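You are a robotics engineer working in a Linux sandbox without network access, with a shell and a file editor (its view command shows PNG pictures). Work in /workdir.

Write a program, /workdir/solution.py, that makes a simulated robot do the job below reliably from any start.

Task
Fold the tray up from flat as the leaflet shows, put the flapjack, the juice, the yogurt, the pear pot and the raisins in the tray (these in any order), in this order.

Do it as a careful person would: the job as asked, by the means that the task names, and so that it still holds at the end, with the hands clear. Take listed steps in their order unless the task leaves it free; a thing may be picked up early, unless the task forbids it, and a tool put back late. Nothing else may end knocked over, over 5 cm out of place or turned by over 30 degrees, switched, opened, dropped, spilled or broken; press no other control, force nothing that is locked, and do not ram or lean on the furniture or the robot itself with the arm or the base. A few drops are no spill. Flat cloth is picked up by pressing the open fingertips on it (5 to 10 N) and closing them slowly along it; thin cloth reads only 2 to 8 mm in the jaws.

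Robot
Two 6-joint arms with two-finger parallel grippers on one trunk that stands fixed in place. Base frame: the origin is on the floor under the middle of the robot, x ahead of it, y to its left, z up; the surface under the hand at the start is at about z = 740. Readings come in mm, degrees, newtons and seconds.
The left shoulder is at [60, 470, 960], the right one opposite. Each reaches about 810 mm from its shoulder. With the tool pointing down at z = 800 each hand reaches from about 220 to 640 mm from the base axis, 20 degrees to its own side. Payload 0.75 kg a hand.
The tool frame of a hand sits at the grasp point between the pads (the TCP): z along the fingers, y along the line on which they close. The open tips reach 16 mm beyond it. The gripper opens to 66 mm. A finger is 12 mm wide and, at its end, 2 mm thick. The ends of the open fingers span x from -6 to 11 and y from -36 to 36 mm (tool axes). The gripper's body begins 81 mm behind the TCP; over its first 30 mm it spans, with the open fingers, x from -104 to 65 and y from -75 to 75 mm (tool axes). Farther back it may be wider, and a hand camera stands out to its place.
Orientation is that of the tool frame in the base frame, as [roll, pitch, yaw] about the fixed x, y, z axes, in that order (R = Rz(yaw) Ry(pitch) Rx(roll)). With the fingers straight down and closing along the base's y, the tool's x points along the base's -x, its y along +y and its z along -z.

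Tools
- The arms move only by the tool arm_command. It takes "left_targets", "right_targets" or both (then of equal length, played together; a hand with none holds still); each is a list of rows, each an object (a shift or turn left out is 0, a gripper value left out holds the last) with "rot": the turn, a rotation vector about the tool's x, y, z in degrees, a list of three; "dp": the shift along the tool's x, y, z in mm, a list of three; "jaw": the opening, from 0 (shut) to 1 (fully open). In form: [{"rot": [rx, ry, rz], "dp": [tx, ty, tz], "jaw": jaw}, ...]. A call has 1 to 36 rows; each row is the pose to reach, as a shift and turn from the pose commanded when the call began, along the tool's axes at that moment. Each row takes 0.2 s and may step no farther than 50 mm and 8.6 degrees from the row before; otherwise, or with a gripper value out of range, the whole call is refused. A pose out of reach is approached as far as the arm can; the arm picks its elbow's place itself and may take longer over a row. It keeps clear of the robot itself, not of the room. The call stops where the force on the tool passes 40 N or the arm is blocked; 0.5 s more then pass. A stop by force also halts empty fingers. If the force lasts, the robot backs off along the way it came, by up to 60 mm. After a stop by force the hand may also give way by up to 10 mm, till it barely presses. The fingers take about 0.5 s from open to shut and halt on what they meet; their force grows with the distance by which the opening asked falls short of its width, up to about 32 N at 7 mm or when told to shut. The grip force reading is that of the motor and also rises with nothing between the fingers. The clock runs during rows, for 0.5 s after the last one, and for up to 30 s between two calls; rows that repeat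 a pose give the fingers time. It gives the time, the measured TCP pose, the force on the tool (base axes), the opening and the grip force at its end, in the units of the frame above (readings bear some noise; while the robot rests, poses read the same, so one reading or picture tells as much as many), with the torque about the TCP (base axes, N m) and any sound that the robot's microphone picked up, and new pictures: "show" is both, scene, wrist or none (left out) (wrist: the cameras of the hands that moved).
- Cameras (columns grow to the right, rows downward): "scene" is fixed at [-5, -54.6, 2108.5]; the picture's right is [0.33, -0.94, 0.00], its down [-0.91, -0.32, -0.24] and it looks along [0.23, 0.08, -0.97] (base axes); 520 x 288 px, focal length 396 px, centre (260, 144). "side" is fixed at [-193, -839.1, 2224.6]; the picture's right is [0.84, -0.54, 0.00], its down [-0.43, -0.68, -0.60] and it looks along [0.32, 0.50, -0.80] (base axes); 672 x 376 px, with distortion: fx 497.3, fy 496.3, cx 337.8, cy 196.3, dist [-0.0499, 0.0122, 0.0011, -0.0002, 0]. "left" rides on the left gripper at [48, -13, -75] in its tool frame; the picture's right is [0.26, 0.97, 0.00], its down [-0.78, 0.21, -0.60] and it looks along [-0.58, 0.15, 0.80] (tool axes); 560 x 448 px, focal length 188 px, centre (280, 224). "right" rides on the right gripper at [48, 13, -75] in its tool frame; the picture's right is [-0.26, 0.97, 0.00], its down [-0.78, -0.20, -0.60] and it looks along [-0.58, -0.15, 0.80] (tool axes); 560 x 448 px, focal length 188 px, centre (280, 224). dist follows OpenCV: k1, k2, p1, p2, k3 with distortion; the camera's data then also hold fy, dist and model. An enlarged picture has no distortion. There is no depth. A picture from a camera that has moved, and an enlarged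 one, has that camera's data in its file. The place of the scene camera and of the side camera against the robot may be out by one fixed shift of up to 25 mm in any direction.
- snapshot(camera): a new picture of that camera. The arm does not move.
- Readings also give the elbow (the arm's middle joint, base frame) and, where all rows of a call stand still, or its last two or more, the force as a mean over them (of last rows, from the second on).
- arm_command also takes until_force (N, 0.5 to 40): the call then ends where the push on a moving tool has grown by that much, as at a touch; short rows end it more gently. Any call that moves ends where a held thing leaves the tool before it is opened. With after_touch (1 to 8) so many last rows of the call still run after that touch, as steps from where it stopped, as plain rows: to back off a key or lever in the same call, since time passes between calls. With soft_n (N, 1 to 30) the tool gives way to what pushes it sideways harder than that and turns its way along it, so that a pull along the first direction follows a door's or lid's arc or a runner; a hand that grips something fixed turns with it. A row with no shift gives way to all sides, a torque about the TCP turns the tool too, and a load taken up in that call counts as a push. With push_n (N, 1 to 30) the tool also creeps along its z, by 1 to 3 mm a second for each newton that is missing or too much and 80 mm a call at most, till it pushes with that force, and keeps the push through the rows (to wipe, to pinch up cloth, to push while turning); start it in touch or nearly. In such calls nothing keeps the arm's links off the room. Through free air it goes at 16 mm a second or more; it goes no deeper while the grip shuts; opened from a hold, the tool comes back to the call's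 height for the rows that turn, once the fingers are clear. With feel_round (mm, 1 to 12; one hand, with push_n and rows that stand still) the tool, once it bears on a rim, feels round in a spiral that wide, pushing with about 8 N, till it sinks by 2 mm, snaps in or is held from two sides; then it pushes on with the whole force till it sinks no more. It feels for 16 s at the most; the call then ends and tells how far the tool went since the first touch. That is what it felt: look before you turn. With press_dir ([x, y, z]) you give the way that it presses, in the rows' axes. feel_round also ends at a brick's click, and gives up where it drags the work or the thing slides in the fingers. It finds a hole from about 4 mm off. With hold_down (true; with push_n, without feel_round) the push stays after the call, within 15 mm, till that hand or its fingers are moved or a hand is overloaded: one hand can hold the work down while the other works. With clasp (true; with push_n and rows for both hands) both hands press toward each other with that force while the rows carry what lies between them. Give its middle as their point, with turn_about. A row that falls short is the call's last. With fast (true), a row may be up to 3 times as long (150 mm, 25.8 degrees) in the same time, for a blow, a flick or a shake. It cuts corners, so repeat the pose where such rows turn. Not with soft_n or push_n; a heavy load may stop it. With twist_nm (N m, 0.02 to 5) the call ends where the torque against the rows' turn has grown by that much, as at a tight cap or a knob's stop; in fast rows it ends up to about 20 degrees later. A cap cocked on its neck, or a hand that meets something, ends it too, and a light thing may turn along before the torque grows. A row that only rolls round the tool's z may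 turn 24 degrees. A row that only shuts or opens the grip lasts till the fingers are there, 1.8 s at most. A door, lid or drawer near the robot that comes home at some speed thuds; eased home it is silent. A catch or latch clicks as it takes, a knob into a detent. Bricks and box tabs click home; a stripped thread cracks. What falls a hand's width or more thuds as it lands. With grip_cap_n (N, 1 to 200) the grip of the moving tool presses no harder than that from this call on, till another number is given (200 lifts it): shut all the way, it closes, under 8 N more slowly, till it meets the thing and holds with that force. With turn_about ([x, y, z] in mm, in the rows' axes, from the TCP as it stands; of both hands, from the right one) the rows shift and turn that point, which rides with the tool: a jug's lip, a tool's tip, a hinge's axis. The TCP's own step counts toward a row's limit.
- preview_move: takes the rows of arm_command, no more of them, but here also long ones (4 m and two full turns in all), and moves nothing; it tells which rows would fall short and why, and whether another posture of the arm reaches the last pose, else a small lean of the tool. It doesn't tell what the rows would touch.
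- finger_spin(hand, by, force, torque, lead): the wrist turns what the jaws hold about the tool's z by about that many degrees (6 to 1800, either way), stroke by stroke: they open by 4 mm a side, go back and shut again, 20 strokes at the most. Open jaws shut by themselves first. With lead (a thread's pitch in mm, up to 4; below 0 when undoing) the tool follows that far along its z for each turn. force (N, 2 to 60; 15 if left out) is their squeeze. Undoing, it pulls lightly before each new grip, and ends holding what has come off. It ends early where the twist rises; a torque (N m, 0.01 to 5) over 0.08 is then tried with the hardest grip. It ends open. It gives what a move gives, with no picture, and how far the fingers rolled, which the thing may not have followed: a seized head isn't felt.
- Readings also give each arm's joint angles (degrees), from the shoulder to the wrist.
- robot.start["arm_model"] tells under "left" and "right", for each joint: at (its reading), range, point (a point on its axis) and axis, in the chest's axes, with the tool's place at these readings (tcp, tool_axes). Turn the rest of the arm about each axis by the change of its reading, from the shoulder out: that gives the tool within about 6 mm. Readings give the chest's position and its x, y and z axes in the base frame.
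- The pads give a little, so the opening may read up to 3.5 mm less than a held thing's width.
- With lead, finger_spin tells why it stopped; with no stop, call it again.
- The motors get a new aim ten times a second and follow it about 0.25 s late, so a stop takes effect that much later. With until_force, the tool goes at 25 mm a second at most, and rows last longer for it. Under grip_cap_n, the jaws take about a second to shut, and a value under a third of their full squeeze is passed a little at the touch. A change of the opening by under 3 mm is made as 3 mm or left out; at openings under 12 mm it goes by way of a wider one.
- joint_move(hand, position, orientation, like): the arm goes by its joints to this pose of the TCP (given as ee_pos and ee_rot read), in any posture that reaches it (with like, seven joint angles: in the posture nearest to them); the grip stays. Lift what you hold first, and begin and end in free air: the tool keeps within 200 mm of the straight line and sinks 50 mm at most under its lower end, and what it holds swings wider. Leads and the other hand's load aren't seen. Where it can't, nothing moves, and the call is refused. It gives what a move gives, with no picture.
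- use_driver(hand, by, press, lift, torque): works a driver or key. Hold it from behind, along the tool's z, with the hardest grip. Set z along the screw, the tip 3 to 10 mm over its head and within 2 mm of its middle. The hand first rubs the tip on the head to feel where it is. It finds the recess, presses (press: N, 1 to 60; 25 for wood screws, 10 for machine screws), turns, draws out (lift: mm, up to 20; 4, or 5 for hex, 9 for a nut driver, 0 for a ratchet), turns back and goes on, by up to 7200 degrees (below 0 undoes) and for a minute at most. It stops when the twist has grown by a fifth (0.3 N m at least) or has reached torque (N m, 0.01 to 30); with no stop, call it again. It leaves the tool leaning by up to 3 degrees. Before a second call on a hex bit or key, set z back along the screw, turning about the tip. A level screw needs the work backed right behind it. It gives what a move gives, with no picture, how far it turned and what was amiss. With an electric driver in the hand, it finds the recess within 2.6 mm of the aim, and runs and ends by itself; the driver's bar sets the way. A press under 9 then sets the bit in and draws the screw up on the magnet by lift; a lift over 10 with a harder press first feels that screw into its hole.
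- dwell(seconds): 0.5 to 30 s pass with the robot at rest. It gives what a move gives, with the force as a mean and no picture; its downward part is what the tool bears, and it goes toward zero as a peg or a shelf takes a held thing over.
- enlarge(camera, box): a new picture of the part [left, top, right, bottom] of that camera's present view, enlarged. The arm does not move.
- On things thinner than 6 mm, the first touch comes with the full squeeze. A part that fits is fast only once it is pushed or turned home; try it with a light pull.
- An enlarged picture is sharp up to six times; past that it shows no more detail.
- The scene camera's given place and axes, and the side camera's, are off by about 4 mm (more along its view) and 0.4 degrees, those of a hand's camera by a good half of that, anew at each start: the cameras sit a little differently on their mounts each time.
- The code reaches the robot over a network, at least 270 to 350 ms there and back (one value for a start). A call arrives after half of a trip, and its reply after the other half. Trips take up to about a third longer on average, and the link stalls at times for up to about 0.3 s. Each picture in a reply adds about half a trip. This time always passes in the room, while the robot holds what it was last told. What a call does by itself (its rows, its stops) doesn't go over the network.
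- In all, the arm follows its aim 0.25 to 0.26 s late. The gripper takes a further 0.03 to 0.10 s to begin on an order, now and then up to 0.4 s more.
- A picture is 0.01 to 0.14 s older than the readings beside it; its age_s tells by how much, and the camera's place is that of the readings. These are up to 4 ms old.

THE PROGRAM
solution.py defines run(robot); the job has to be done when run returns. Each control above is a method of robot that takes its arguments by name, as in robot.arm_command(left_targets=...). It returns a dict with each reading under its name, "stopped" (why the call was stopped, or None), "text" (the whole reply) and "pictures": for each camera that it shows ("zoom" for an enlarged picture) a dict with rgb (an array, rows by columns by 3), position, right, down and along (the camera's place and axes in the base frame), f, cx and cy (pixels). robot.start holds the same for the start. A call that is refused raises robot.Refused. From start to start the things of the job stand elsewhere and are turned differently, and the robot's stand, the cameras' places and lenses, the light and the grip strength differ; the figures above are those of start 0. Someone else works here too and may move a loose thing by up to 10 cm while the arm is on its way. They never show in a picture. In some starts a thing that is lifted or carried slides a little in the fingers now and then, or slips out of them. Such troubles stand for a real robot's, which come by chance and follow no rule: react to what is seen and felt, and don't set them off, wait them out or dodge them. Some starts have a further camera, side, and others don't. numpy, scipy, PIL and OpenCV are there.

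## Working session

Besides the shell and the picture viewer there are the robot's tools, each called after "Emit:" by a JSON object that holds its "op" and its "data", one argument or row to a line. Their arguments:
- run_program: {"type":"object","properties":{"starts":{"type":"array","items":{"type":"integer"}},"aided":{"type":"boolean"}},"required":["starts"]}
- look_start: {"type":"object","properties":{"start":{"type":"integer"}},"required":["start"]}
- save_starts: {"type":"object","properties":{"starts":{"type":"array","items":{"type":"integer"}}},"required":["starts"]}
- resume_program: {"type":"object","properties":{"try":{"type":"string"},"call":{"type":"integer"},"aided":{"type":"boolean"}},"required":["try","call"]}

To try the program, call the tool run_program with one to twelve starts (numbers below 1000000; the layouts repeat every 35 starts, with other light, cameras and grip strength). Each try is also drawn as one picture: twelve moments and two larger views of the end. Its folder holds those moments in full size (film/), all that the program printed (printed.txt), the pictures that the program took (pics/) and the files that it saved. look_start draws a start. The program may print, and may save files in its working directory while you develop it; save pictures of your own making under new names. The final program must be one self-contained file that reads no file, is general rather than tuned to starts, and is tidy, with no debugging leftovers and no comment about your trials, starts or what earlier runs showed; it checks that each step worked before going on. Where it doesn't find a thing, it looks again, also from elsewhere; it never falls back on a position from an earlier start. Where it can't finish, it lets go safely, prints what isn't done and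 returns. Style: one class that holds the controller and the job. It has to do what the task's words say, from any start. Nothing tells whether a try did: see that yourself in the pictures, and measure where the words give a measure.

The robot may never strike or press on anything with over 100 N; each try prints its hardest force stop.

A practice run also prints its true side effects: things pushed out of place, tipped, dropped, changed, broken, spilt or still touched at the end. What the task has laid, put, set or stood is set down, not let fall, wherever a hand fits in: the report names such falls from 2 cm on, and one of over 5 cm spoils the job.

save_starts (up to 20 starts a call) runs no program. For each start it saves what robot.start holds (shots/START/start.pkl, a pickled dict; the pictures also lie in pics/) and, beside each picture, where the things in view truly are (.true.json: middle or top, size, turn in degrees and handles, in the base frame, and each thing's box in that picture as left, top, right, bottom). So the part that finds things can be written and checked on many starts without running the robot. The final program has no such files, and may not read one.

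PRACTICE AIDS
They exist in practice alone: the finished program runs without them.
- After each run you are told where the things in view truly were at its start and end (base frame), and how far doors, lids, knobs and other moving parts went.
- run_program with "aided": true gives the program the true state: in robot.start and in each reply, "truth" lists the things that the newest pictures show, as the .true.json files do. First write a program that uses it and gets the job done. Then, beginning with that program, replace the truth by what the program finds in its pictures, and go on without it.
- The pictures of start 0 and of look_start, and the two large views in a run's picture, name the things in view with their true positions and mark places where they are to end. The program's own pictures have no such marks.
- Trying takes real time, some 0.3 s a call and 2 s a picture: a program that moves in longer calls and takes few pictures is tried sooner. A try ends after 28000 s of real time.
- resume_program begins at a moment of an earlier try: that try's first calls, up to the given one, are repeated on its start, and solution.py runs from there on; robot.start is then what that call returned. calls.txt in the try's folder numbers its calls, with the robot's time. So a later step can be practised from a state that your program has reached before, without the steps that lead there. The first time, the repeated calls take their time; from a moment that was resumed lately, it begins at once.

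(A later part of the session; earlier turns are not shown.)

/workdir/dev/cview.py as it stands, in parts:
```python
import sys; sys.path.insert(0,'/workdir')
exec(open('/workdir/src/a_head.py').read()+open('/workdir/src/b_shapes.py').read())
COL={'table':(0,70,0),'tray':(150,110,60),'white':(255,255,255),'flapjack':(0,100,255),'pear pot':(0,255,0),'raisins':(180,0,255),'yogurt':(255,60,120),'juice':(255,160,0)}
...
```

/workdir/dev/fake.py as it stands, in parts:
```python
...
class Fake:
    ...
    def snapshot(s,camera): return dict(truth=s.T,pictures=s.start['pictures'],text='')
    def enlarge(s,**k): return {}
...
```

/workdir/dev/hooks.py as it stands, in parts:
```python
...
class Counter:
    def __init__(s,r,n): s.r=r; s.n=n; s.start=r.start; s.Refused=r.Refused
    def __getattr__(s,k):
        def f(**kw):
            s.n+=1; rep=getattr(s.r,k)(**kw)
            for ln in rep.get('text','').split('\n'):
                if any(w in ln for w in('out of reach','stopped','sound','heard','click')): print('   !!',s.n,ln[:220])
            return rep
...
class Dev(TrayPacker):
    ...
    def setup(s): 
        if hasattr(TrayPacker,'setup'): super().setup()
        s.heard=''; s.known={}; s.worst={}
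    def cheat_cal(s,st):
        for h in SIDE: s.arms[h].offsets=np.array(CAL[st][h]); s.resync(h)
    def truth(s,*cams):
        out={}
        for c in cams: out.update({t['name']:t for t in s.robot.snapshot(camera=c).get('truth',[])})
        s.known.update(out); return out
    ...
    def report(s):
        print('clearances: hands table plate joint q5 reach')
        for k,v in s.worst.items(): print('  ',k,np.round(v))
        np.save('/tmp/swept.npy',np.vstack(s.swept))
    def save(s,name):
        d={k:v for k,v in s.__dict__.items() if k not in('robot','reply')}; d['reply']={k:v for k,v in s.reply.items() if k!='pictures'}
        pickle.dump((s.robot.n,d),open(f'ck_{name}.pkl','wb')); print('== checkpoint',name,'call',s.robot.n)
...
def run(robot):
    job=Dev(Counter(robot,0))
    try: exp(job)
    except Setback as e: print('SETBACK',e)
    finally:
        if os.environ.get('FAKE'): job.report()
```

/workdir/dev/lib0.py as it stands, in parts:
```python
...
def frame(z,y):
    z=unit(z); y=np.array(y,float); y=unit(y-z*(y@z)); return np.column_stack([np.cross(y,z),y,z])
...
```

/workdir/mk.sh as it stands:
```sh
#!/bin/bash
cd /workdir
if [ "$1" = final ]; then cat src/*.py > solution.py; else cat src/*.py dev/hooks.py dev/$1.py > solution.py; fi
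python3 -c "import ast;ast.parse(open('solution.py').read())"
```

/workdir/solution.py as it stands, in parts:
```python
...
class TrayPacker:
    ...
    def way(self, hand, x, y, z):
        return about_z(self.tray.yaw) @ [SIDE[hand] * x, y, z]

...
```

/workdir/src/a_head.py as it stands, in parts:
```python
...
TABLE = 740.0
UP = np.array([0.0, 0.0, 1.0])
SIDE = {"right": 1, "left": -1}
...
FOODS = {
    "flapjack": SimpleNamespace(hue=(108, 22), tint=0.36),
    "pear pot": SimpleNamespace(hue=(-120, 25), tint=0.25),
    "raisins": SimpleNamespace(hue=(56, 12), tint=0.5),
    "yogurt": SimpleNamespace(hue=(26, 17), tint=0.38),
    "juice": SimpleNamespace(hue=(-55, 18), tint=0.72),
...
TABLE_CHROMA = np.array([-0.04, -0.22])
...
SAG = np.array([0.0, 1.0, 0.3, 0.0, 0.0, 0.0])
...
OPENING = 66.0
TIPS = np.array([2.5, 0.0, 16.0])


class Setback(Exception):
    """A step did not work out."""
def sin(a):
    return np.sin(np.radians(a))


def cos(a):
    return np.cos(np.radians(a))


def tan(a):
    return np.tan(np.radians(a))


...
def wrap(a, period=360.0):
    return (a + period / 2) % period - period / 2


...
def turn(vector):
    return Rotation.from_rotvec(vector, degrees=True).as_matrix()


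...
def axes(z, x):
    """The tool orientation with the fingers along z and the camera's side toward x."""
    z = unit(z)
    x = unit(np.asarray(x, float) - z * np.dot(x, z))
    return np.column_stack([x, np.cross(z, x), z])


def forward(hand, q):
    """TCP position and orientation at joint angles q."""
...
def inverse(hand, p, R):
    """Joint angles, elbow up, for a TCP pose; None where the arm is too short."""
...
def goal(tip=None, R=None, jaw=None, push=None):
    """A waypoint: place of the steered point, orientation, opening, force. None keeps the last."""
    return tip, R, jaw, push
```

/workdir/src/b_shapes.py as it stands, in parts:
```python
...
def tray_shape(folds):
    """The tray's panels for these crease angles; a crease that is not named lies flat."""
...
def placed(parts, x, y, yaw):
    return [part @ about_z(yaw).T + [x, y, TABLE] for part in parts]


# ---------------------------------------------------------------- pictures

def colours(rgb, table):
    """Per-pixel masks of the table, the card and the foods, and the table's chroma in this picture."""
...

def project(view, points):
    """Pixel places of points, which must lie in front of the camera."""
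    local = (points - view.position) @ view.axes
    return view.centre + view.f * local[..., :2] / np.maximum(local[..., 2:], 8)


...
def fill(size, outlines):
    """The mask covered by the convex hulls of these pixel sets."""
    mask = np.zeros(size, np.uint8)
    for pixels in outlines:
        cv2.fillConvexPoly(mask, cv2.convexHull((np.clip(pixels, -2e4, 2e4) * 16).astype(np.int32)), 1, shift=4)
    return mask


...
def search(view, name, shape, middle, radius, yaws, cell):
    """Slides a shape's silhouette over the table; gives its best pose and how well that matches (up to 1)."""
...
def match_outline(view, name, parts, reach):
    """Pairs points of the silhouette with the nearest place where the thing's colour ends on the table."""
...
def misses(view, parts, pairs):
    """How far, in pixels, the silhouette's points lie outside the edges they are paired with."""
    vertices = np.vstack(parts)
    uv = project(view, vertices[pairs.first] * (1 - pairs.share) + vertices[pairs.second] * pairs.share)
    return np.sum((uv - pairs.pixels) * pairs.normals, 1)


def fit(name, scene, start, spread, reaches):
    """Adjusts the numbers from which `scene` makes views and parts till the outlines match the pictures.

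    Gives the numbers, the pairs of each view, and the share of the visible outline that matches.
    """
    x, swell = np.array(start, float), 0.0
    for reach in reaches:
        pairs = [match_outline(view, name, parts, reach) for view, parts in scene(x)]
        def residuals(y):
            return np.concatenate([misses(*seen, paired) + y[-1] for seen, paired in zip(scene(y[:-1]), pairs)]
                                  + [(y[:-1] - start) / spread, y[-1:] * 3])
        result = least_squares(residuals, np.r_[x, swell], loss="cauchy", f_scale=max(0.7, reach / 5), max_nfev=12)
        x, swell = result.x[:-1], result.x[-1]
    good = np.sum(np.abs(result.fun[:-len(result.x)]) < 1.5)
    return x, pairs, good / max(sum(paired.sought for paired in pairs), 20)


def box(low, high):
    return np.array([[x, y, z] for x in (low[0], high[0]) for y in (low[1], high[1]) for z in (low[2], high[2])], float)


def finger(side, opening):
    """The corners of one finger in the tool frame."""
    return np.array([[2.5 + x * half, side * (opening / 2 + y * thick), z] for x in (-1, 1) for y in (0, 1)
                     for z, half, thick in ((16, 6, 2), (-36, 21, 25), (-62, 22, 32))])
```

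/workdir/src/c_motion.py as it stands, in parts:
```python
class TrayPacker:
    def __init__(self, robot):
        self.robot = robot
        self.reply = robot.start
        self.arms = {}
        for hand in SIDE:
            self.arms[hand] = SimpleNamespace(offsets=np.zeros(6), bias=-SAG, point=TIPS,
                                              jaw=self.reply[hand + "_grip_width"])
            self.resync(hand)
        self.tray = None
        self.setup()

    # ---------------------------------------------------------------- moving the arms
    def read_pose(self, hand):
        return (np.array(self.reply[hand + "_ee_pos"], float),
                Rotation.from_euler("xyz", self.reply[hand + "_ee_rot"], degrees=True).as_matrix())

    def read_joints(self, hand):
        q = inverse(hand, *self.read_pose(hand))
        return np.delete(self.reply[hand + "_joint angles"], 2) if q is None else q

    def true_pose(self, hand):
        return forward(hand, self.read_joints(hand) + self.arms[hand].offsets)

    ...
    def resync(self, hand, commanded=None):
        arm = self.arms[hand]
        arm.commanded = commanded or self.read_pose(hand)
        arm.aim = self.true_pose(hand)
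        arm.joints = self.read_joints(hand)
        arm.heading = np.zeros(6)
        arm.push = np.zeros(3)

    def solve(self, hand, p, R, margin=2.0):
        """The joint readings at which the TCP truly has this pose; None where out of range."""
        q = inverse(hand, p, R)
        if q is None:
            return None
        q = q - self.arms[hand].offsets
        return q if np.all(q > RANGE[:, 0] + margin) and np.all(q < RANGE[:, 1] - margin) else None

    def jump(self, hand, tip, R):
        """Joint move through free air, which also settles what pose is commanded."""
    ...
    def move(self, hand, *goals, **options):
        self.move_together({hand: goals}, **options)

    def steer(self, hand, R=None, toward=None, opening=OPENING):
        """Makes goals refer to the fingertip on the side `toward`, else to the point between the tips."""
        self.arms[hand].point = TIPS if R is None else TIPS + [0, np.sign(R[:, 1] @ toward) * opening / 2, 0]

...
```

View /workdir/v/m.png

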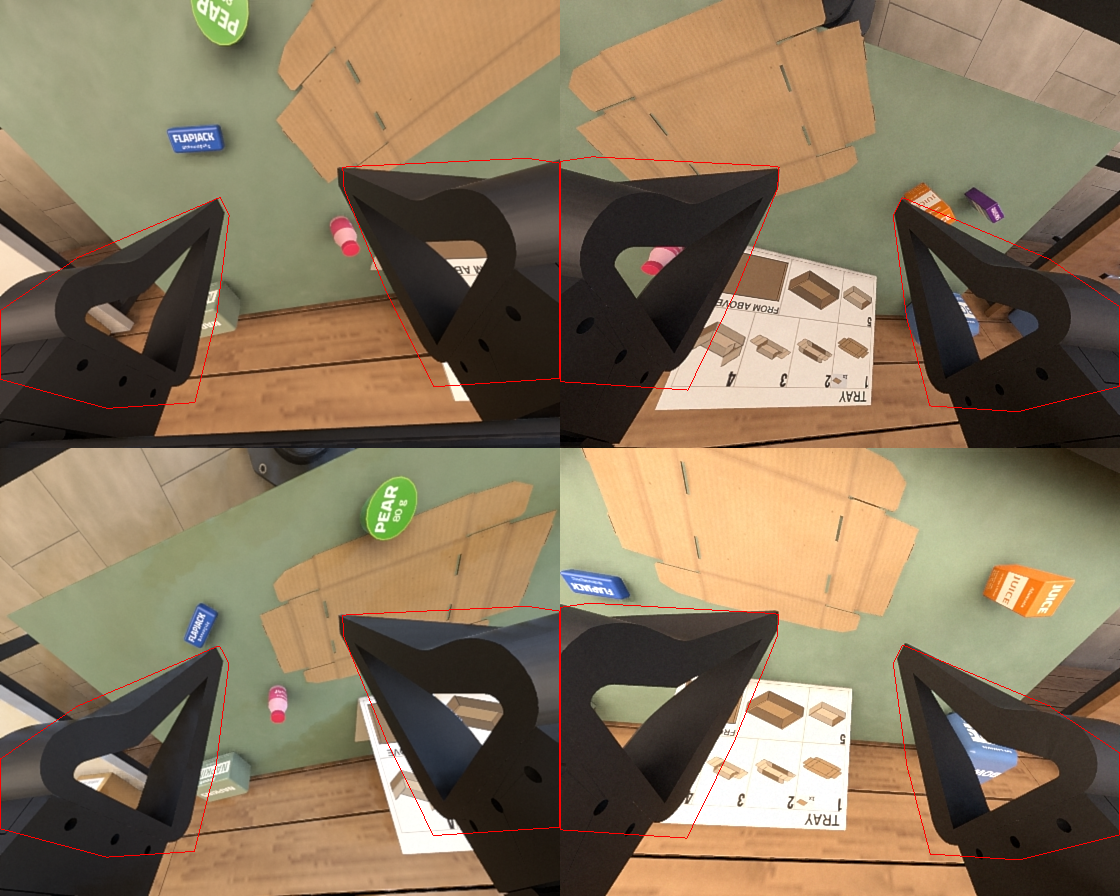

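```bash
cd /workdir && python3 - <<'EOF'
s=open('src/b_shapes.py').read()
a=s.index('def fit(name, scene'); b=s.index('def box(low, high)')
s=s[:a]+'''def adjust(scene, pairs, x, start, spread, tolerance):
    """The numbers near `start` for which the views and parts made by `scene` fit their pairs, and the misses."""
    def residuals(y):
        return np.concatenate([misses(*seen, paired) + y[-1] for seen, paired in zip(scene(y[:-1]), pairs)]
                              + [(y[:-1] - start) / spread, 3 * y[-1:]])
    result = least_squares(residuals, np.r_[x, 0], loss="cauchy", f_scale=tolerance, x_scale=np.r_[spread, 1], max_nfev=15)
    return result.x[:-1], np.abs(result.fun[:-len(result.x)])


def fit(name, scene, start, spread, reaches):
    """Pairs and adjusts in turn; gives the numbers, the pairs and the share of the visible outline that matches."""
    x = start
    for reach in reaches:
        pairs = [match_outline(view, name, parts, reach) for view, parts in scene(x)]
        x, errors = adjust(scene, pairs, x, start, spread, max(0.7, reach / 5))
    return x, pairs, np.sum(errors < 1.5) / max(sum(paired.sought for paired in pairs), 20)


def moved_camera(view, position, axes):
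    return SimpleNamespace(**{**vars(view), "position": position, "axes": axes})


'''+s[b:]
s+='''def hand_points(hand, opening):
    """Points over the surface of the gripper, in the tool frame."""
    blocks = [box((-20, -76, -100), (20, 76, -75)), box((-25, -30, -200), (25, 30, -100)),
              box((-104, -22, -150), (-60, 22, -105)), box((40, 0, -100), (65, 26 * SIDE[hand], -72))]
    points = [part[i] + u * (part[j] - part[i]) for part in blocks for i in range(8) for j in range(i)
              if i ^ j in (1, 2, 4) for u in np.linspace(0, 1, 2 + int(np.linalg.norm(part[j] - part[i]) / 20))]
    for side in (1, -1):
        for edge in finger(side, opening).reshape(4, 3, 3):
            points += [edge[0] + u * (edge[1] - edge[0]) for u in np.linspace(0, 1, 8)] + [edge[2]]
    return np.unique(points, axis=0)


'''
open('src/b_shapes.py','w').write(s)
s=open('src/c_motion.py').read()
s=s.replace('''            self.arms[hand] = SimpleNamespace(offsets=np.zeros(6), bias=-SAG, point=TIPS,
                                              jaw=self.reply[hand + "_grip_width"])
            self.resync(hand)
        self.tray = None
        self.setup()
''','''            picture, (p, R) = robot.start["pictures"][hand], self.read_pose(hand)
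            self.arms[hand] = SimpleNamespace(
                offsets=np.zeros(6), mount_error=np.zeros(6), bias=-SAG, point=TIPS, jaw=self.reply[hand + "_grip_width"],
                mount=R.T @ (picture["position"] - p), mount_axes=R.T @ camera_axes(picture))
            self.resync(hand)
        self.chroma = {}
        self.heard = ""
        self.tray = None
        self.setup()
''')
open('src/c_motion.py','w').write(s)
s=open('src/b_shapes.py').read()
s=s.replace('''def project(view, points):''','''def camera_axes(picture):
    return np.column_stack([picture["right"], picture["down"], picture["along"]])


def project(view, points):''')
open('src/b_shapes.py','w').write(s)
EOF
cat > src/d_look.py <<'EOF'

    # ---------------------------------------------------------------- looking

    def look(self, camera):
        """A new view: the camera's place and what each pixel shows, the hand's own fingers left out."""
        picture = self.robot.snapshot(camera=camera)["pictures"][camera]
        masks, self.chroma[camera] = colours(picture["rgb"], self.chroma.get(camera, TABLE_CHROMA))
        view = SimpleNamespace(camera=camera, position=np.array(picture["position"]), axes=camera_axes(picture), masks=masks,
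                               f=picture["f"], centre=np.array([picture["cx"], picture["cy"]]) - 0.5,
                               open=np.ones_like(masks["table"]))
        if camera not in SIDE:
            return view
        arm = self.arms[camera]
        own = moved_camera(view, arm.mount, arm.mount_axes)
        fingers = fill(view.open.shape, [project(own, finger(side, arm.jaw)) for side in (1, -1)])
        fingers[int(view.centre[1] + 0.65 * view.f):] = 1
        view.open -= cv2.dilate(fingers, np.ones((17, 17), np.uint8))
        view.masks = {name: mask * view.open for name, mask in masks.items()}
        R = view.axes @ arm.mount_axes.T
        joints = inverse(camera, view.position - R @ arm.mount, R)
        view.joints = self.read_joints(camera) if joints is None else joints
        return self.corrected(view, arm.offsets, arm.mount_error)

    def corrected(self, view, offsets, mount_error):
        arm = self.arms[view.camera]
        p, R = forward(view.camera, view.joints + offsets)
        return moved_camera(view, p + R @ (arm.mount + mount_error[:3]), R @ turn(mount_error[3:]) @ arm.mount_axes)

    def viewpoints(self, hand, target, distances):
        """Safe, reachable poses (tip, orientation, joints, lean) that put the target in clear view."""
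        arm, body, found = self.arms[hand], hand_points(hand, OPENING)[::3], []
        for lean, heading in [(0, 0)] + [(lean, heading) for lean in (15, 30, 45) for heading in range(0, 360, 45)]:
            for roll in range(0, 360, 30):
                R = axes([tan(lean) * cos(heading), tan(lean) * sin(heading), -1], [cos(roll), sin(roll), 0])
                for distance in distances:
                    p = target - R @ (arm.mount + distance * SIGHT)
                    q, points = self.solve(hand, p, R, margin=10), p + body @ R.T
                    if (q is not None and q[4] > 15 and points[:, 2].min() > TABLE + SAFE_HEIGHT
                            and 150 < points[:, 0].min() and points[:, 0].max() < 620):
                        found.append(SimpleNamespace(tip=p + R @ TIPS, R=R, joints=q, lean=lean))
        return found

    def look_at(self, hand, target, distance, variant=0):
        """Takes a steep view of the target from a handy pose; each variant is from another side."""
        poses = self.viewpoints(hand, target, (distance, distance + 60))
        if not poses:
            raise Setback(f"the {hand} hand cannot look at {np.round(target)}")
        now = self.read_joints(hand)
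        poses.sort(key=lambda pose: pose.lean + 0.15 * np.abs(pose.joints - now).max() + 0.05 * pose.tip[2]
                   + 40 * min(variant, 1) * (pose.R[:, 0] @ self.true_pose(hand)[1][:, 0]))
        self.jump(hand, poses[0].tip, poses[0].R)
        return self.look(hand)

    def rest(self, hand):
        """Takes the open hand up and to its own side, out of the other's way."""
        self.steer(hand)
        tip = self.tip(hand)
        if tip[2] < TABLE + SAFE_HEIGHT or self.arms[hand].jaw < OPENING - 1:
            self.move(hand, goal(np.r_[tip[:2], max(tip[2], TABLE + SAFE_HEIGHT + 10)]), goal(jaw=OPENING))
        self.jump(hand, np.array([340, -440 * SIDE[hand], TABLE + 250]), axes(-UP, [-1, 0, 0]))

    def spot_blank(self):
        """The rough pose of the flat blank, from the fixed camera or else from a hand's."""
        middle = np.array([400.0, -50.0])
        for camera in ("scene", "right", "left"):
            view = self.look(camera) if camera == "scene" else self.look_at(camera, np.r_[middle, TABLE], 420)
            pose, score = search(view, "tray", tray_shape({}), middle, 330, range(-180, 0, 4), 6)
            if camera in SIDE:
                self.rest(camera)
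            if score > 0.3:
                return pose
        raise Setback("the flat tray is not in sight")

    def calibration_views(self, hand, pose):
        """Views of the blank from postures that differ as much as can be, each with its outline paired."""
        blank, target = tray_shape({}), np.r_[pose[:2], TABLE]
        poses = self.viewpoints(hand, target, (280, 350))
        joints = np.array([option.joints * [2, 2, 2, 1, 2, 0.7] for option in poses])
        chosen = [int(np.argmin([option.lean for option in poses]))]
        while len(chosen) < 8:
            chosen.append(int(np.linalg.norm(joints[:, None] - joints[chosen], axis=2).min(1).argmax()))
        views = []
        for i in sorted(chosen, key=lambda i: joints[i, 5]):
            self.jump(hand, poses[i].tip, poses[i].R)
            view = self.look(hand)
            seen, _ = search(view, "tray", blank, pose[:2], 130, pose[2] + np.arange(-21, 22, 3), 5)
            parts = placed(blank, *seen)
            _, pairs, quality = fit(
                "tray", lambda x: [(moved_camera(view, view.position + x[:3], turn(x[3:]) @ view.axes), parts)],
                np.zeros(6), np.repeat([20, 4], 3), (22, 14, 8, 4, 3))
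            self.note_view(view, seen, quality, pairs[0])
            if quality > 0.4 and len(pairs[0].share) > 60:
                views.append((view, pairs[0]))
        self.rest(hand)
        return views

    def calibrate(self):
        """Finds the joints' and cameras' errors, and the blank's pose, from both hands' views of the blank."""
        blank = tray_shape({})
        spread = np.r_[np.tile([1.5, 1.5, 1.5, 3, 3, 3, 2.5, 2.5, 2.5, 0.25, 0.25, 0.25], 2) / 3, 50, 50, 10]
        for _ in range(3):
            pose = self.spot_blank()
            seen = [entry for hand in SIDE for entry in self.calibration_views(hand, pose)]
            if any(sum(view.camera == hand for view, _ in seen) < 5 for hand in SIDE):
                continue

            def scene(x):
                parts, errors = placed(blank, *x[24:]), dict(zip(SIDE, x[:24].reshape(2, 2, 6)))
                return [(self.corrected(view, *errors[view.camera]), parts) for view, _ in seen]
            x = start = np.r_[np.zeros(24), pose]
            for tolerance in (30, 5, 1):
                x, errors = adjust(scene, [pairs for _, pairs in seen], x, start, spread, tolerance)
            print("calibration", np.round(x, 2).tolist(), np.percentile(errors, [50, 80, 95]))
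            if np.percentile(errors, 80) < 2.5:
                for hand, (offsets, mount_error) in zip(SIDE, x[:24].reshape(2, 2, 6)):
                    arm = self.arms[hand]
                    arm.offsets, arm.mount_error = offsets, mount_error
                    self.resync(hand, arm.commanded)
                self.tray = SimpleNamespace(folds={})
                self.set_tray(x[24:])
                return [view for view, _ in scene(x)]
        raise Setback("the hands' views of the flat tray do not agree")

    def set_tray(self, pose):
        self.tray.centre, self.tray.yaw = np.r_[pose[:2], TABLE], wrap(pose[2] + 90, 180) - 90
EOF
python3 - <<'EOF'
s=open('/workdir/src/a_head.py').read()
s=s.replace('''TIPS = np.array([2.5, 0.0, 16.0])
''','''TIPS = np.array([2.5, 0.0, 16.0])
SIGHT = np.array([-0.15, 0.0, 0.99])
SAFE_HEIGHT = 150
''')
open('/workdir/src/a_head.py','w').write(s)
s=open('/workdir/dev/hooks.py').read()
s=s.replace("    def cheat_cal(s,st):","""    def note_view(s,view,seen,quality,pairs): print('view',view.camera,view.joints,seen,round(quality,2),len(pairs.share),pairs.sought)
    def cheat_cal(s,st):""")
s=s.replace("rep=getattr(s.r,k)(**kw)","rep=getattr(s.r,k)(**kw)\n            if k in('snapshot','enlarge'): s.log.append((s.n,k,kw,rep))")
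s=s.replace("s.r=r; s.n=n;","s.r=r; s.n=n; s.log=[];")
s=s.replace("        if os.environ.get('FAKE'): job.report()","        if os.environ.get('FAKE'): job.report()\n        else: pickle.dump((robot.start,job.robot.log),open('log.pkl','wb'))")
open('/workdir/dev/hooks.py','w').write(s)
EOF
cat > dev/g1.py <<'EOF'
import time
def exp(j):
    T={t['name']:t for t in j.robot.start['truth']}
    for h in SIDE: j.rest(h)
    t0=time.process_time(); j.calibrate(); print('cpu',time.process_time()-t0,'t',j.reply['t'])
    T.update(j.truth('scene','side'))
    print('tray',j.tray,T['tray']); j.save('cal')
    for h in SIDE:
        for y in (200,400,600):
            j.look_at(h,np.array([430,-y*SIDE[h],TABLE]),380)
        for n in FOODS:
            if n in T and (T[n]['centre'][1]<0)==(h=='right'):
                c=np.array(T[n]['centre'])
                for k in range(2):
                    v=j.look_at(h,c,240,k); u=project(v,c); print(n,j.robot.n,u)
                    if k: j.robot.enlarge(camera=h,box=[int(max(0,u[0]-70)),int(max(0,u[1]-56)),int(u[0]+70),int(u[1]+56)])
        j.rest(h)
EOF
./mk.sh g1; python3 -c "
import solution"
```

```text
(no output)
```

Emit:
{"op": "run_program", "data": {
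  "starts": [31,27,11],
  "aided": true
}}

```text
start 31: the program ran to its end; ended at 116 s after 78 calls; force stops 0; side effects: none; picture: runs/045_start31/film.png
truly, at the start (base frame, mm): tray middle [396.0, -55.0, 741.0], turned -91.0 degrees; flapjack middle [475.0, -439.0, 751.0], turned 65.0 degrees; tray inside top [400.0, -55.0, 743.0], turned -91.0 degrees; juice middle [430.0, 334.0, 792.0], turned 59.0 degrees; yogurt middle [352.0, -473.0, 783.0], turned -104.0 degrees; pear pot middle [301.0, -353.0, 764.0], turned -169.0 degrees; raisins middle [366.0, 260.0, 776.0], turned 171.0 degrees; tray left outer wall middle [399.0, 85.0, 741.0], turned to 0.0 degrees (shut 90.0, open 0.0); tray right inner wall middle [392.0, -254.0, 741.0], turned to 0.0 degrees (shut 90.0, open 0.0); tray left front ear middle [297.0, 91.0, 741.0], turned to 0.0 degrees (shut 90.0, open 0.0); tray left wall top middle [399.0, 115.0, 741.0], turned to 0.0 degrees (shut 90.0, open 0.0); tray right wall top middle [392.0, -225.0, 741.0], turned to 0.0 degrees (shut 90.0, open 0.0); tray front wall middle [293.0, -53.0, 741.0], turned to 0.0 degrees (shut 90.0, open 0.0); tray left inner wall middle [400.0, 144.0, 741.0], turned to 0.0 degrees (shut 90.0, open 0.0); tray right outer wall middle [393.0, -195.0, 741.0], turned to 0.0 degrees (shut 90.0, open 0.0); tray right front ear middle [291.0, -198.0, 741.0], turned to 0.0 degrees (shut 90.0, open 0.0)
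truly, at the end (base frame, mm): tray middle [396.0, -55.0, 741.0], turned -91.0 degrees; flapjack middle [475.0, -439.0, 751.0], turned 65.0 degrees; tray inside top [400.0, -55.0, 743.0], turned -91.0 degrees; juice middle [430.0, 334.0, 792.0], turned 59.0 degrees; yogurt middle [352.0, -473.0, 783.0], turned -104.0 degrees; pear pot middle [301.0, -353.0, 764.0], turned -169.0 degrees; raisins middle [366.0, 260.0, 776.0], turned 171.0 degrees; tray right inner wall middle [392.0, -254.0, 741.0], turned to 0.0 degrees (shut 90.0, open 0.0); tray right wall top middle [392.0, -225.0, 741.0], turned to 0.0 degrees (shut 90.0, open 0.0); tray right front ear middle [291.0, -198.0, 741.0], turned to 0.0 degrees (shut 90.0, open 0.0); tray right outer wall middle [393.0, -195.0, 741.0], turned to 0.0 degrees (shut 90.0, open 0.0); tray right back ear middle [495.0, -202.0, 741.0], turned to 0.0 degrees (shut 90.0, open 0.0); tray left inner wall middle [400.0, 144.0, 741.0], turned to 0.0 degrees (shut 90.0, open 0.0); tray left wall top middle [399.0, 115.0, 741.0], turned to 0.0 degrees (shut 90.0, open 0.0); tray left front ear middle [297.0, 91.0, 741.0], turned to 0.0 degrees (shut 90.0, open 0.0); tray left outer wall middle [399.0, 85.0, 741.0], turned to 0.0 degrees (shut 90.0, open 0.0)
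truly, parts that move: tray left outer wall turns from 90 (shut) to 0 (open) degrees: 0 at the start, 0 to 0 on the way, 0 at the end; tray right inner wall turns from 90 (shut) to 0 (open) degrees: 0 at the start, 0 to 0 on the way, 0 at the end; tray left front ear turns from 90 (shut) to 0 (open) degrees: 0 at the start, 0 to 0 on the way, 0 at the end; tray left wall top turns from 90 (shut) to 0 (open) degrees: 0 at the start, 0 to 0 on the way, 0 at the end; tray right wall top turns from 90 (shut) to 0 (open) degrees: 0 at the start, 0 to 0 on the way, 0 at the end; tray front wall turns from 90 (shut) to 0 (open) degrees: 0 at the start, 0 to 0 on the way, 0 at the end; tray left inner wall turns from 90 (shut) to 0 (open) degrees: 0 at the start, 0 to 0 on the way, 0 at the end; tray right outer wall turns from 90 (shut) to 0 (open) degrees: 0 at the start, 0 to 0 on the way, 0 at the end
view right [  55.8    6.8  116.6  -12.    28.4 -142.4] [396. -40. -92.] 0.93 207 215
view right [  52.1   44.    46.1   -0.3   91.  -128.2] [391. -35. -89.] 0.84 167 177
view right [ 13.7  11.3 117.7  55.5  56.2   1.3] [411. -30. -92.] 0.93 191 201
view right [ 61.5  21.7  73.9 -13.2  78.2  63.5] [381. -40. -89.] 0.94 166 172
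view right [ 69.5  58.6  27.6 -27.9 105.9  91.9] [376. -40. -89.] 0.97 205 210
view right [ 57.   -3.3 118.6  -9.9  38.  148.9] [391. -50. -92.] 0.93 126 134
view right [ 27.6  53.2  26.2  29.6 108.5 157.5] [391. -30. -86.] 0.99 148 150
view right [ 15.4  12.3 112.8  53.5  57.5 164.1] [411. -10. -92.] 0.85 119 139
view left [  28.5   17.2  103.5   53.9   50.1 -161.8] [406. -90. -86.] 0.68 114 164
view left [  51.6   41.2   53.4    9.6   74.7 -159.1] [391. -80. -89.] 0.89 163 176
view left [ 62.3  24.3  92.2 -14.4  38.  -76.3] [396. -80. -89.] 0.94 177 187
view left [ 63.7  57.9  21.8 -13.3  94.6   0.6] [391. -70. -89.] 0.96 155 162
view left [ 28.2  16.8 109.7  57.4  47.8  12.3] [411. -65. -86.] 0.93 183 193
view left [ 66.4   3.  125.5 -56.6  18.5  16.1] [391. -85. -89.] 0.97 118 118
view left [ 73.4  39.6  63.8 -30.5  71.1  81.7] [381. -70. -89.] 0.92 182 193
view left [ 41.2  21.8  83.9  25.9  59.  154.4] [396. -70. -89.] 0.95 154 162
calibration [0.83, 0.57, -0.59, -2.22, 1.42, 2.7, -3.6, -1.7, 1.95, -0.23, 0.21, 0.0, 0.66, 0.25, -0.38, -1.71, 1.39, -1.02, -1.14, -2.29, 0.41, 0.01, -0.08, 0.01, 391.87, -56.12, -91.04] [0.2 0.5 1.3]
cpu 2.452269745 t 62.1
tray namespace(folds={}, centre=array([391.9, -56.1, 740. ]), yaw=np.float64(-91.03908787728605)) {'name': 'tray', 'centre': [396.0, -55.0, 741.0], 'size': [226.0, 153.0, 3.0], 'yaw': -91.0, 'tilt': 0, 'foot_top_z': [740.0, 743.0]}
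== checkpoint cal call 39
flapjack 47 [289.6 119.8]
flapjack 49 [283.  118.1]
pear pot 52 [282.4 119.8]
pear pot 54 [292.9 123.9]
yogurt 57 [289.8 123.4]
yogurt 59 [283.7 117.9]
raisins 69 [272.5 121.4]
raisins 71 [276.3 121. ]
juice 74 [274.7 117.5]
juice 76 [271.4 127.4]

start 27: the program ran to its end; ended at 115 s after 78 calls; force stops 0; side effects: none; picture: runs/045_start27/film.png
truly, at the start (base frame, mm): tray middle [409.0, -243.0, 741.0], turned -57.0 degrees; flapjack middle [380.0, -602.0, 751.0], turned 102.0 degrees; tray inside top [413.0, -241.0, 743.0], turned -57.0 degrees; juice middle [230.0, 170.0, 792.0], turned -96.0 degrees; yogurt middle [260.0, -460.0, 783.0], turned -173.0 degrees; pear pot middle [370.0, -457.0, 764.0], turned 58.0 degrees; raisins middle [356.0, 271.0, 776.0], turned 121.0 degrees; tray left inner wall middle [301.0, -75.0, 741.0], turned to 0.0 degrees (shut 90.0, open 0.0); tray left wall top middle [317.0, -100.0, 741.0], turned to 0.0 degrees (shut 90.0, open 0.0); tray left outer wall middle [333.0, -125.0, 741.0], turned to 0.0 degrees (shut 90.0, open 0.0); tray left back ear middle [416.0, -66.0, 741.0], turned to 0.0 degrees (shut 90.0, open 0.0); tray left front ear middle [245.0, -177.0, 741.0], turned to 0.0 degrees (shut 90.0, open 0.0); tray front wall middle [323.0, -299.0, 741.0], turned to 0.0 degrees (shut 90.0, open 0.0); tray right front ear middle [402.0, -419.0, 741.0], turned to 0.0 degrees (shut 90.0, open 0.0); tray back wall middle [496.0, -187.0, 741.0], turned to 0.0 degrees (shut 90.0, open 0.0); tray right outer wall middle [485.0, -360.0, 741.0], turned to 0.0 degrees (shut 90.0, open 0.0)
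truly, at the end (base frame, mm): tray middle [409.0, -243.0, 741.0], turned -57.0 degrees; flapjack middle [380.0, -602.0, 751.0], turned 102.0 degrees; tray inside top [413.0, -241.0, 743.0], turned -57.0 degrees; juice middle [230.0, 170.0, 792.0], turned -96.0 degrees; yogurt middle [260.0, -460.0, 783.0], turned -173.0 degrees; pear pot middle [370.0, -457.0, 764.0], turned 58.0 degrees; raisins middle [356.0, 271.0, 776.0], turned 121.0 degrees; tray right front ear middle [402.0, -419.0, 741.0], turned to 0.0 degrees (shut 90.0, open 0.0); tray front wall middle [323.0, -299.0, 741.0], turned to 0.0 degrees (shut 90.0, open 0.0); tray right outer wall middle [485.0, -360.0, 741.0], turned to 0.0 degrees (shut 90.0, open 0.0); tray right wall top middle [501.0, -385.0, 741.0], turned to 0.0 degrees (shut 90.0, open 0.0); tray right inner wall middle [517.0, -410.0, 741.0], turned to 0.0 degrees (shut 90.0, open 0.0); tray right back ear middle [573.0, -309.0, 741.0], turned to 0.0 degrees (shut 90.0, open 0.0); tray left front ear middle [245.0, -177.0, 741.0], turned to 0.0 degrees (shut 90.0, open 0.0); tray back wall middle [496.0, -187.0, 741.0], turned to 0.0 degrees (shut 90.0, open 0.0); tray left outer wall middle [333.0, -125.0, 741.0], turned to 0.0 degrees (shut 90.0, open 0.0)
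truly, parts that move: tray left inner wall turns from 90 (shut) to 0 (open) degrees: 0 at the start, 0 to 0 on the way, 0 at the end; tray left wall top turns from 90 (shut) to 0 (open) degrees: 0 at the start, 0 to 0 on the way, 0 at the end; tray left outer wall turns from 90 (shut) to 0 (open) degrees: 0 at the start, 0 to 0 on the way, 0 at the end; tray left back ear turns from 90 (shut) to 0 (open) degrees: 0 at the start, 0 to 0 on the way, 0 at the end; tray left front ear turns from 90 (shut) to 0 (open) degrees: 0 at the start, 0 to 0 on the way, 0 at the end; tray front wall turns from 90 (shut) to 0 (open) degrees: 0 at the start, 0 to 0 on the way, 0 at the end; tray right front ear turns from 90 (shut) to 0 (open) degrees: 0 at the start, 0 to 0 on the way, 0 at the end; tray back wall turns from 90 (shut) to 0 (open) degrees: 0 at the start, 0 to 0 on the way, 0 at the end
view right [  33.8   16.8   91.2   -0.3   72.8 -145.8] [ 414. -232.  -56.] 0.93 168 180
view right [  -6.5  -30.4  156.7   59.1   40.1 -115.3] [ 419. -257.  -56.] 0.9 200 212
view right [ 24.1  44.   36.2   6.8 114.2 -63.9] [ 419. -237.  -56.] 0.92 162 171
view right [ 53.4  -1.2 127.2 -35.9  43.1 -12.6] [ 409. -232.  -56.] 0.99 160 161
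view right [-16.1  11.3 113.3  44.   76.2  54.7] [ 419. -257.  -56.] 0.9 174 193
view right [ 74.4  28.3  85.7 -37.5  92.1  71.8] [ 404. -232.  -59.] 0.81 156 180
view right [ 24.1 -11.6 139.9  22.8  26.7 157.7] [ 414. -237.  -56.] 0.93 172 176
view right [  8.   38.6  53.3  24.1 106.3 159.1] [ 419. -237.  -56.] 0.84 159 167
view left [  46.1   41.3   62.4   40.4   49.4 -153.2] [ 419. -267.  -59.] 0.93 163 175
view left [ 45.1  41.4  68.1  43.4  46.7 -29.7] [ 434. -277.  -59.] 0.91 149 162
view left [ 73.3  35.1  78.1 -36.9  34.4  -1.6] [ 419. -282.  -59.] 0.95 159 166
view left [ 69.1  55.5  23.  -12.2  75.    7.1] [ 424. -272.  -59.] 0.98 120 122
view left [47.1 40.  70.9 42.9 44.8 73.7] [ 424. -252.  -59.] 0.9 182 195
view left [ 74.3  34.2  82.  -40.3  32.7  78.5] [ 414. -262.  -59.] 0.83 153 181
view left [ 71.4  55.8  23.5 -13.2  74.7 129.6] [ 414. -257.  -59.] 0.95 167 172
view left [ 47.4  42.3  64.8  40.4  47.6 155.6] [ 409. -247.  -59.] 0.92 132 143
calibration [0.05, -0.25, 0.33, -0.14, 1.22, 1.48, -0.9, 3.13, 2.07, 0.26, -0.03, 0.0, 0.06, 0.16, -0.01, 0.04, 1.42, 1.35, 1.3, -1.47, -0.63, -0.07, 0.22, -0.0, 403.82, -243.12, -57.34] [0.2 0.5 1.1]
cpu 2.555773464 t 61.8
tray namespace(folds={}, centre=array([ 403.8, -243.1,  740. ]), yaw=np.float64(-57.34158810821174)) {'name': 'tray', 'centre': [409.0, -243.0, 741.0], 'size': [226.0, 153.0, 3.0], 'yaw': -57.0, 'tilt': 0, 'foot_top_z': [740.0, 743.0]}
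== checkpoint cal call 39
flapjack 47 [285.3 122.9]
flapjack 49 [282.4 122.2]
pear pot 52 [281.5 124.1]
pear pot 54 [291.4 124.9]
yogurt 57 [287.5 123. ]
yogurt 59 [280.7 122.7]
raisins 69 [271.4 124.7]
raisins 71 [273. 123.]
juice 74 [276.1 131.6]
juice 76 [266.4 125.2]

start 11: the program ran to its end; ended at 114 s after 78 calls; force stops 0; side effects: none; picture: runs/045_start11/film.png
truly, at the start (base frame, mm): tray middle [281.0, -92.0, 741.0], turned -105.0 degrees; flapjack middle [446.0, -327.0, 751.0], turned 150.0 degrees; tray inside top [285.0, -93.0, 743.0], turned -105.0 degrees; juice middle [417.0, 224.0, 792.0], turned 81.0 degrees; yogurt middle [295.0, -381.0, 783.0], turned -62.0 degrees; pear pot middle [423.0, -514.0, 764.0], turned 51.0 degrees; raisins middle [338.0, 216.0, 776.0], turned -173.0 degrees; tray left outer wall middle [317.0, 43.0, 741.0], turned to 0.0 degrees (shut 90.0, open 0.0); tray left back ear middle [417.0, 21.0, 741.0], turned to 0.0 degrees (shut 90.0, open 0.0); tray left wall top middle [325.0, 72.0, 741.0], turned to 0.0 degrees (shut 90.0, open 0.0); tray left inner wall middle [333.0, 101.0, 741.0], turned to 0.0 degrees (shut 90.0, open 0.0); tray back wall middle [381.0, -119.0, 741.0], turned to 0.0 degrees (shut 90.0, open 0.0); tray left front ear middle [220.0, 74.0, 741.0], turned to 0.0 degrees (shut 90.0, open 0.0); tray front wall middle [181.0, -65.0, 741.0], turned to 0.0 degrees (shut 90.0, open 0.0); tray right back ear middle [342.0, -258.0, 741.0], turned to 0.0 degrees (shut 90.0, open 0.0); leaflet middle [662.0, -19.0, 873.0], turned -97.0 degrees
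truly, at the end (base frame, mm): tray middle [281.0, -92.0, 741.0], turned -105.0 degrees; flapjack middle [446.0, -327.0, 751.0], turned 150.0 degrees; tray inside top [285.0, -93.0, 743.0], turned -105.0 degrees; juice middle [417.0, 224.0, 792.0], turned 81.0 degrees; yogurt middle [295.0, -381.0, 783.0], turned -62.0 degrees; pear pot middle [423.0, -514.0, 764.0], turned 51.0 degrees; raisins middle [338.0, 216.0, 776.0], turned -173.0 degrees; tray right back ear middle [342.0, -258.0, 741.0], turned to 0.0 degrees (shut 90.0, open 0.0); tray right inner wall middle [229.0, -284.0, 741.0], turned to 0.0 degrees (shut 90.0, open 0.0); tray right wall top middle [237.0, -256.0, 741.0], turned to 0.0 degrees (shut 90.0, open 0.0); tray right outer wall middle [245.0, -227.0, 741.0], turned to 0.0 degrees (shut 90.0, open 0.0); disposables pack middle [689.0, 509.0, 810.0], turned -94.0 degrees; tray right front ear middle [145.0, -205.0, 741.0], turned to 0.0 degrees (shut 90.0, open 0.0); tray back wall middle [381.0, -119.0, 741.0], turned to 0.0 degrees (shut 90.0, open 0.0); tray left inner wall middle [333.0, 101.0, 741.0], turned to 0.0 degrees (shut 90.0, open 0.0); tray left wall top middle [325.0, 72.0, 741.0], turned to 0.0 degrees (shut 90.0, open 0.0)
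truly, parts that move: tray left outer wall turns from 90 (shut) to 0 (open) degrees: 0 at the start, 0 to 0 on the way, 0 at the end; tray left back ear turns from 90 (shut) to 0 (open) degrees: 0 at the start, 0 to 0 on the way, 0 at the end; tray left wall top turns from 90 (shut) to 0 (open) degrees: 0 at the start, 0 to 0 on the way, 0 at the end; tray left inner wall turns from 90 (shut) to 0 (open) degrees: 0 at the start, 0 to 0 on the way, 0 at the end; tray back wall turns from 90 (shut) to 0 (open) degrees: 0 at the start, 0 to 0 on the way, 0 at the end; tray left front ear turns from 90 (shut) to 0 (open) degrees: 0 at the start, 0 to 0 on the way, 0 at the end; tray front wall turns from 90 (shut) to 0 (open) degrees: 0 at the start, 0 to 0 on the way, 0 at the end; tray right back ear turns from 90 (shut) to 0 (open) degrees: 0 at the start, 0 to 0 on the way, 0 at the end
view right [  61.6   20.3   86.2    0.    74.4 -118. ] [ 275.  -76. -107.] 0.73 145 180
view right [  12.2   -8.   139.9   57.1   55.2 -115.4] [ 300.  -76. -107.] 0.6 87 144
view right [ 43.1  55.   35.8  21.7 111.2 -98.7] [ 280.  -71. -107.] 0.54 103 188
view right [17.5 30.8 85.8 38.3 90.6 33. ] [ 290.  -81. -107.] 0.54 98 181
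view right [ 73.3  27.   68.5 -13.   95.   42.3] [ 275.  -76. -107.] 0.66 102 152
view right [ 63.    3.2 114.5  -6.1  50.1  67. ] [ 280.  -81. -107.] 0.63 132 191
view right [ 14.9 -10.9 140.1  56.8  54.6 158.5] [ 295.  -76. -107.] 0.7 115 151
view right [ 43.   47.9  48.   21.1 106.7 161.8] [ 280.  -76. -104.] 0.45 65 146
view left [  44.8    4.1  121.6   60.3   35.2 -158.4] [ 275. -151.  -98.] 0.36 57 151
view left [  65.3   32.3   68.9    6.8   66.3 -145.7] [ 265.  -91. -101.] 0.58 106 172
view left [  59.9   53.6   29.9   14.2   93.7 -120. ] [ 265.  -96. -101.] 0.73 144 181
view left [71.4 35.4 66.9 -7.1 67.5 13. ] [265. -81. -98.] 0.61 119 181
view left [ 54.6   9.9 103.2  23.6  46.7  14.7] [ 275. -101. -101.] 0.54 124 200
view left [ 55.8  47.   30.6  15.  100.2  28.6] [ 265.  -96. -104.] 0.6 123 186
view left [ 36.3  48.   49.8  43.7  91.3 157.8] [ 260.  -96. -104.] 0.55 85 155
view left [ 46.4   5.  122.   59.2  34.4 159.3] [ 280. -121.  -98.] 0.37 63 169
calibration [0.6, 0.0, 0.05, -1.35, 1.24, -0.01, -0.1, 2.44, -1.43, 0.02, 0.09, -0.0, 1.95, -0.08, 0.3, -3.65, -1.29, -2.87, 0.24, -2.12, -4.54, -0.3, 0.17, 0.0, 276.43, -92.83, -105.35] [0.3 0.7 1.7]
cpu 2.303362805 t 59.8
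tray namespace(folds={}, centre=array([276.4, -92.8, 740. ]), yaw=np.float64(-105.35096346740526)) {'name': 'tray', 'centre': [281.0, -92.0, 741.0], 'size': [226.0, 153.0, 3.0], 'yaw': -105.0, 'tilt': 0, 'foot_top_z': [740.0, 743.0]}
== checkpoint cal call 39
flapjack 47 [286.9 121.6]
flapjack 49 [281.3 122.5]
pear pot 52 [280.8 121.3]
pear pot 54 [290.6 127.9]
yogurt 57 [287.1 123.4]
yogurt 59 [281.7 122.7]
raisins 69 [271.1 121.4]
raisins 71 [273.7 123. ]
juice 74 [275.1 118.5]
juice 76 [269.  128.3]
```

```bash
cd /workdir && for d in runs/045*; do echo $d; cat $d/printed.txt | cut -c1-260; done
```

```text
runs/045_start11
view right [  61.6   20.3   86.2    0.    74.4 -118. ] [ 275.  -76. -107.] 0.73 145 180
view right [  12.2   -8.   139.9   57.1   55.2 -115.4] [ 300.  -76. -107.] 0.6 87 144
view right [ 43.1  55.   35.8  21.7 111.2 -98.7] [ 280.  -71. -107.] 0.54 103 188
view right [17.5 30.8 85.8 38.3 90.6 33. ] [ 290.  -81. -107.] 0.54 98 181
view right [ 73.3  27.   68.5 -13.   95.   42.3] [ 275.  -76. -107.] 0.66 102 152
view right [ 63.    3.2 114.5  -6.1  50.1  67. ] [ 280.  -81. -107.] 0.63 132 191
view right [ 14.9 -10.9 140.1  56.8  54.6 158.5] [ 295.  -76. -107.] 0.7 115 151
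view right [ 43.   47.9  48.   21.1 106.7 161.8] [ 280.  -76. -104.] 0.45 65 146
view left [  44.8    4.1  121.6   60.3   35.2 -158.4] [ 275. -151.  -98.] 0.36 57 151
view left [  65.3   32.3   68.9    6.8   66.3 -145.7] [ 265.  -91. -101.] 0.58 106 172
view left [  59.9   53.6   29.9   14.2   93.7 -120. ] [ 265.  -96. -101.] 0.73 144 181
view left [71.4 35.4 66.9 -7.1 67.5 13. ] [265. -81. -98.] 0.61 119 181
view left [ 54.6   9.9 103.2  23.6  46.7  14.7] [ 275. -101. -101.] 0.54 124 200
view left [ 55.8  47.   30.6  15.  100.2  28.6] [ 265.  -96. -104.] 0.6 123 186
view left [ 36.3  48.   49.8  43.7  91.3 157.8] [ 260.  -96. -104.] 0.55 85 155
view left [ 46.4   5.  122.   59.2  34.4 159.3] [ 280. -121.  -98.] 0.37 63 169
calibration [0.6, 0.0, 0.05, -1.35, 1.24, -0.01, -0.1, 2.44, -1.43, 0.02, 0.09, -0.0, 1.95, -0.08, 0.3, -3.65, -1.29, -2.87, 0.24, -2.12, -4.54, -0.3, 0.17, 0.0, 276.43, -92.83, -105.35] [0.3 0.7 1.7]
cpu 2.303362805 t 59.8
tray namespace(folds={}, centre=array([276.4, -92.8, 740. ]), yaw=np.float64(-105.35096346740526)) {'name': 'tray', 'centre': [281.0, -92.0, 741.0], 'size': [226.0, 153.0, 3.0], 'yaw': -105.0, 'tilt': 0, 'foot_top_z': [740.0, 743.0]}
== checkpoint cal call 39
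flapjack 47 [286.9 121.6]
flapjack 49 [281.3 122.5]
pear pot 52 [280.8 121.3]
pear pot 54 [290.6 127.9]
yogurt 57 [287.1 123.4]
yogurt 59 [281.7 122.7]
raisins 69 [271.1 121.4]
raisins 71 [273.7 123. ]
juice 74 [275.1 118.5]
juice 76 [269.  128.3]
runs/045_start27
view right [  33.8   16.8   91.2   -0.3   72.8 -145.8] [ 414. -232.  -56.] 0.93 168 180
view right [  -6.5  -30.4  156.7   59.1   40.1 -115.3] [ 419. -257.  -56.] 0.9 200 212
view right [ 24.1  44.   36.2   6.8 114.2 -63.9] [ 419. -237.  -56.] 0.92 162 171
view right [ 53.4  -1.2 127.2 -35.9  43.1 -12.6] [ 409. -232.  -56.] 0.99 160 161
view right [-16.1  11.3 113.3  44.   76.2  54.7] [ 419. -257.  -56.] 0.9 174 193
view right [ 74.4  28.3  85.7 -37.5  92.1  71.8] [ 404. -232.  -59.] 0.81 156 180
view right [ 24.1 -11.6 139.9  22.8  26.7 157.7] [ 414. -237.  -56.] 0.93 172 176
view right [  8.   38.6  53.3  24.1 106.3 159.1] [ 419. -237.  -56.] 0.84 159 167
view left [  46.1   41.3   62.4   40.4   49.4 -153.2] [ 419. -267.  -59.] 0.93 163 175
view left [ 45.1  41.4  68.1  43.4  46.7 -29.7] [ 434. -277.  -59.] 0.91 149 162
view left [ 73.3  35.1  78.1 -36.9  34.4  -1.6] [ 419. -282.  -59.] 0.95 159 166
view left [ 69.1  55.5  23.  -12.2  75.    7.1] [ 424. -272.  -59.] 0.98 120 122
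view left [47.1 40.  70.9 42.9 44.8 73.7] [ 424. -252.  -59.] 0.9 182 195
view left [ 74.3  34.2  82.  -40.3  32.7  78.5] [ 414. -262.  -59.] 0.83 153 181
view left [ 71.4  55.8  23.5 -13.2  74.7 129.6] [ 414. -257.  -59.] 0.95 167 172
view left [ 47.4  42.3  64.8  40.4  47.6 155.6] [ 409. -247.  -59.] 0.92 132 143
calibration [0.05, -0.25, 0.33, -0.14, 1.22, 1.48, -0.9, 3.13, 2.07, 0.26, -0.03, 0.0, 0.06, 0.16, -0.01, 0.04, 1.42, 1.35, 1.3, -1.47, -0.63, -0.07, 0.22, -0.0, 403.82, -243.12, -57.34] [0.2 0.5 1.1]
cpu 2.555773464 t 61.8
tray namespace(folds={}, centre=array([ 403.8, -243.1,  740. ]), yaw=np.float64(-57.34158810821174)) {'name': 'tray', 'centre': [409.0, -243.0, 741.0], 'size': [226.0, 153.0, 3.0], 'yaw': -57.0, 'tilt': 0, 'foot_top_z': [740.0, 743.0]}
== checkpoint cal call 39
flapjack 47 [285.3 122.9]
flapjack 49 [282.4 122.2]
pear pot 52 [281.5 124.1]
pear pot 54 [291.4 124.9]
yogurt 57 [287.5 123. ]
yogurt 59 [280.7 122.7]
raisins 69 [271.4 124.7]
raisins 71 [273. 123.]
juice 74 [276.1 131.6]
juice 76 [266.4 125.2]
runs/045_start31
view right [  55.8    6.8  116.6  -12.    28.4 -142.4] [396. -40. -92.] 0.93 207 215
view right [  52.1   44.    46.1   -0.3   91.  -128.2] [391. -35. -89.] 0.84 167 177
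view right [ 13.7  11.3 117.7  55.5  56.2   1.3] [411. -30. -92.] 0.93 191 201
view right [ 61.5  21.7  73.9 -13.2  78.2  63.5] [381. -40. -89.] 0.94 166 172
view right [ 69.5  58.6  27.6 -27.9 105.9  91.9] [376. -40. -89.] 0.97 205 210
view right [ 57.   -3.3 118.6  -9.9  38.  148.9] [391. -50. -92.] 0.93 126 134
view right [ 27.6  53.2  26.2  29.6 108.5 157.5] [391. -30. -86.] 0.99 148 150
view right [ 15.4  12.3 112.8  53.5  57.5 164.1] [411. -10. -92.] 0.85 119 139
view left [  28.5   17.2  103.5   53.9   50.1 -161.8] [406. -90. -86.] 0.68 114 164
view left [  51.6   41.2   53.4    9.6   74.7 -159.1] [391. -80. -89.] 0.89 163 176
view left [ 62.3  24.3  92.2 -14.4  38.  -76.3] [396. -80. -89.] 0.94 177 187
view left [ 63.7  57.9  21.8 -13.3  94.6   0.6] [391. -70. -89.] 0.96 155 162
view left [ 28.2  16.8 109.7  57.4  47.8  12.3] [411. -65. -86.] 0.93 183 193
view left [ 66.4   3.  125.5 -56.6  18.5  16.1] [391. -85. -89.] 0.97 118 118
view left [ 73.4  39.6  63.8 -30.5  71.1  81.7] [381. -70. -89.] 0.92 182 193
view left [ 41.2  21.8  83.9  25.9  59.  154.4] [396. -70. -89.] 0.95 154 162
calibration [0.83, 0.57, -0.59, -2.22, 1.42, 2.7, -3.6, -1.7, 1.95, -0.23, 0.21, 0.0, 0.66, 0.25, -0.38, -1.71, 1.39, -1.02, -1.14, -2.29, 0.41, 0.01, -0.08, 0.01, 391.87, -56.12, -91.04] [0.2 0.5 1.3]
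cpu 2.452269745 t 62.1
tray namespace(folds={}, centre=array([391.9, -56.1, 740. ]), yaw=np.float64(-91.03908787728605)) {'name': 'tray', 'centre': [396.0, -55.0, 741.0], 'size': [226.0, 153.0, 3.0], 'yaw': -91.0, 'tilt': 0, 'foot_top_z': [740.0, 743.0]}
== checkpoint cal call 39
flapjack 47 [289.6 119.8]
flapjack 49 [283.  118.1]
pear pot 52 [282.4 119.8]
pear pot 54 [292.9 123.9]
yogurt 57 [289.8 123.4]
yogurt 59 [283.7 117.9]
raisins 69 [272.5 121.4]
raisins 71 [276.3 121. ]
juice 74 [274.7 117.5]
juice 76 [271.4 127.4]
```

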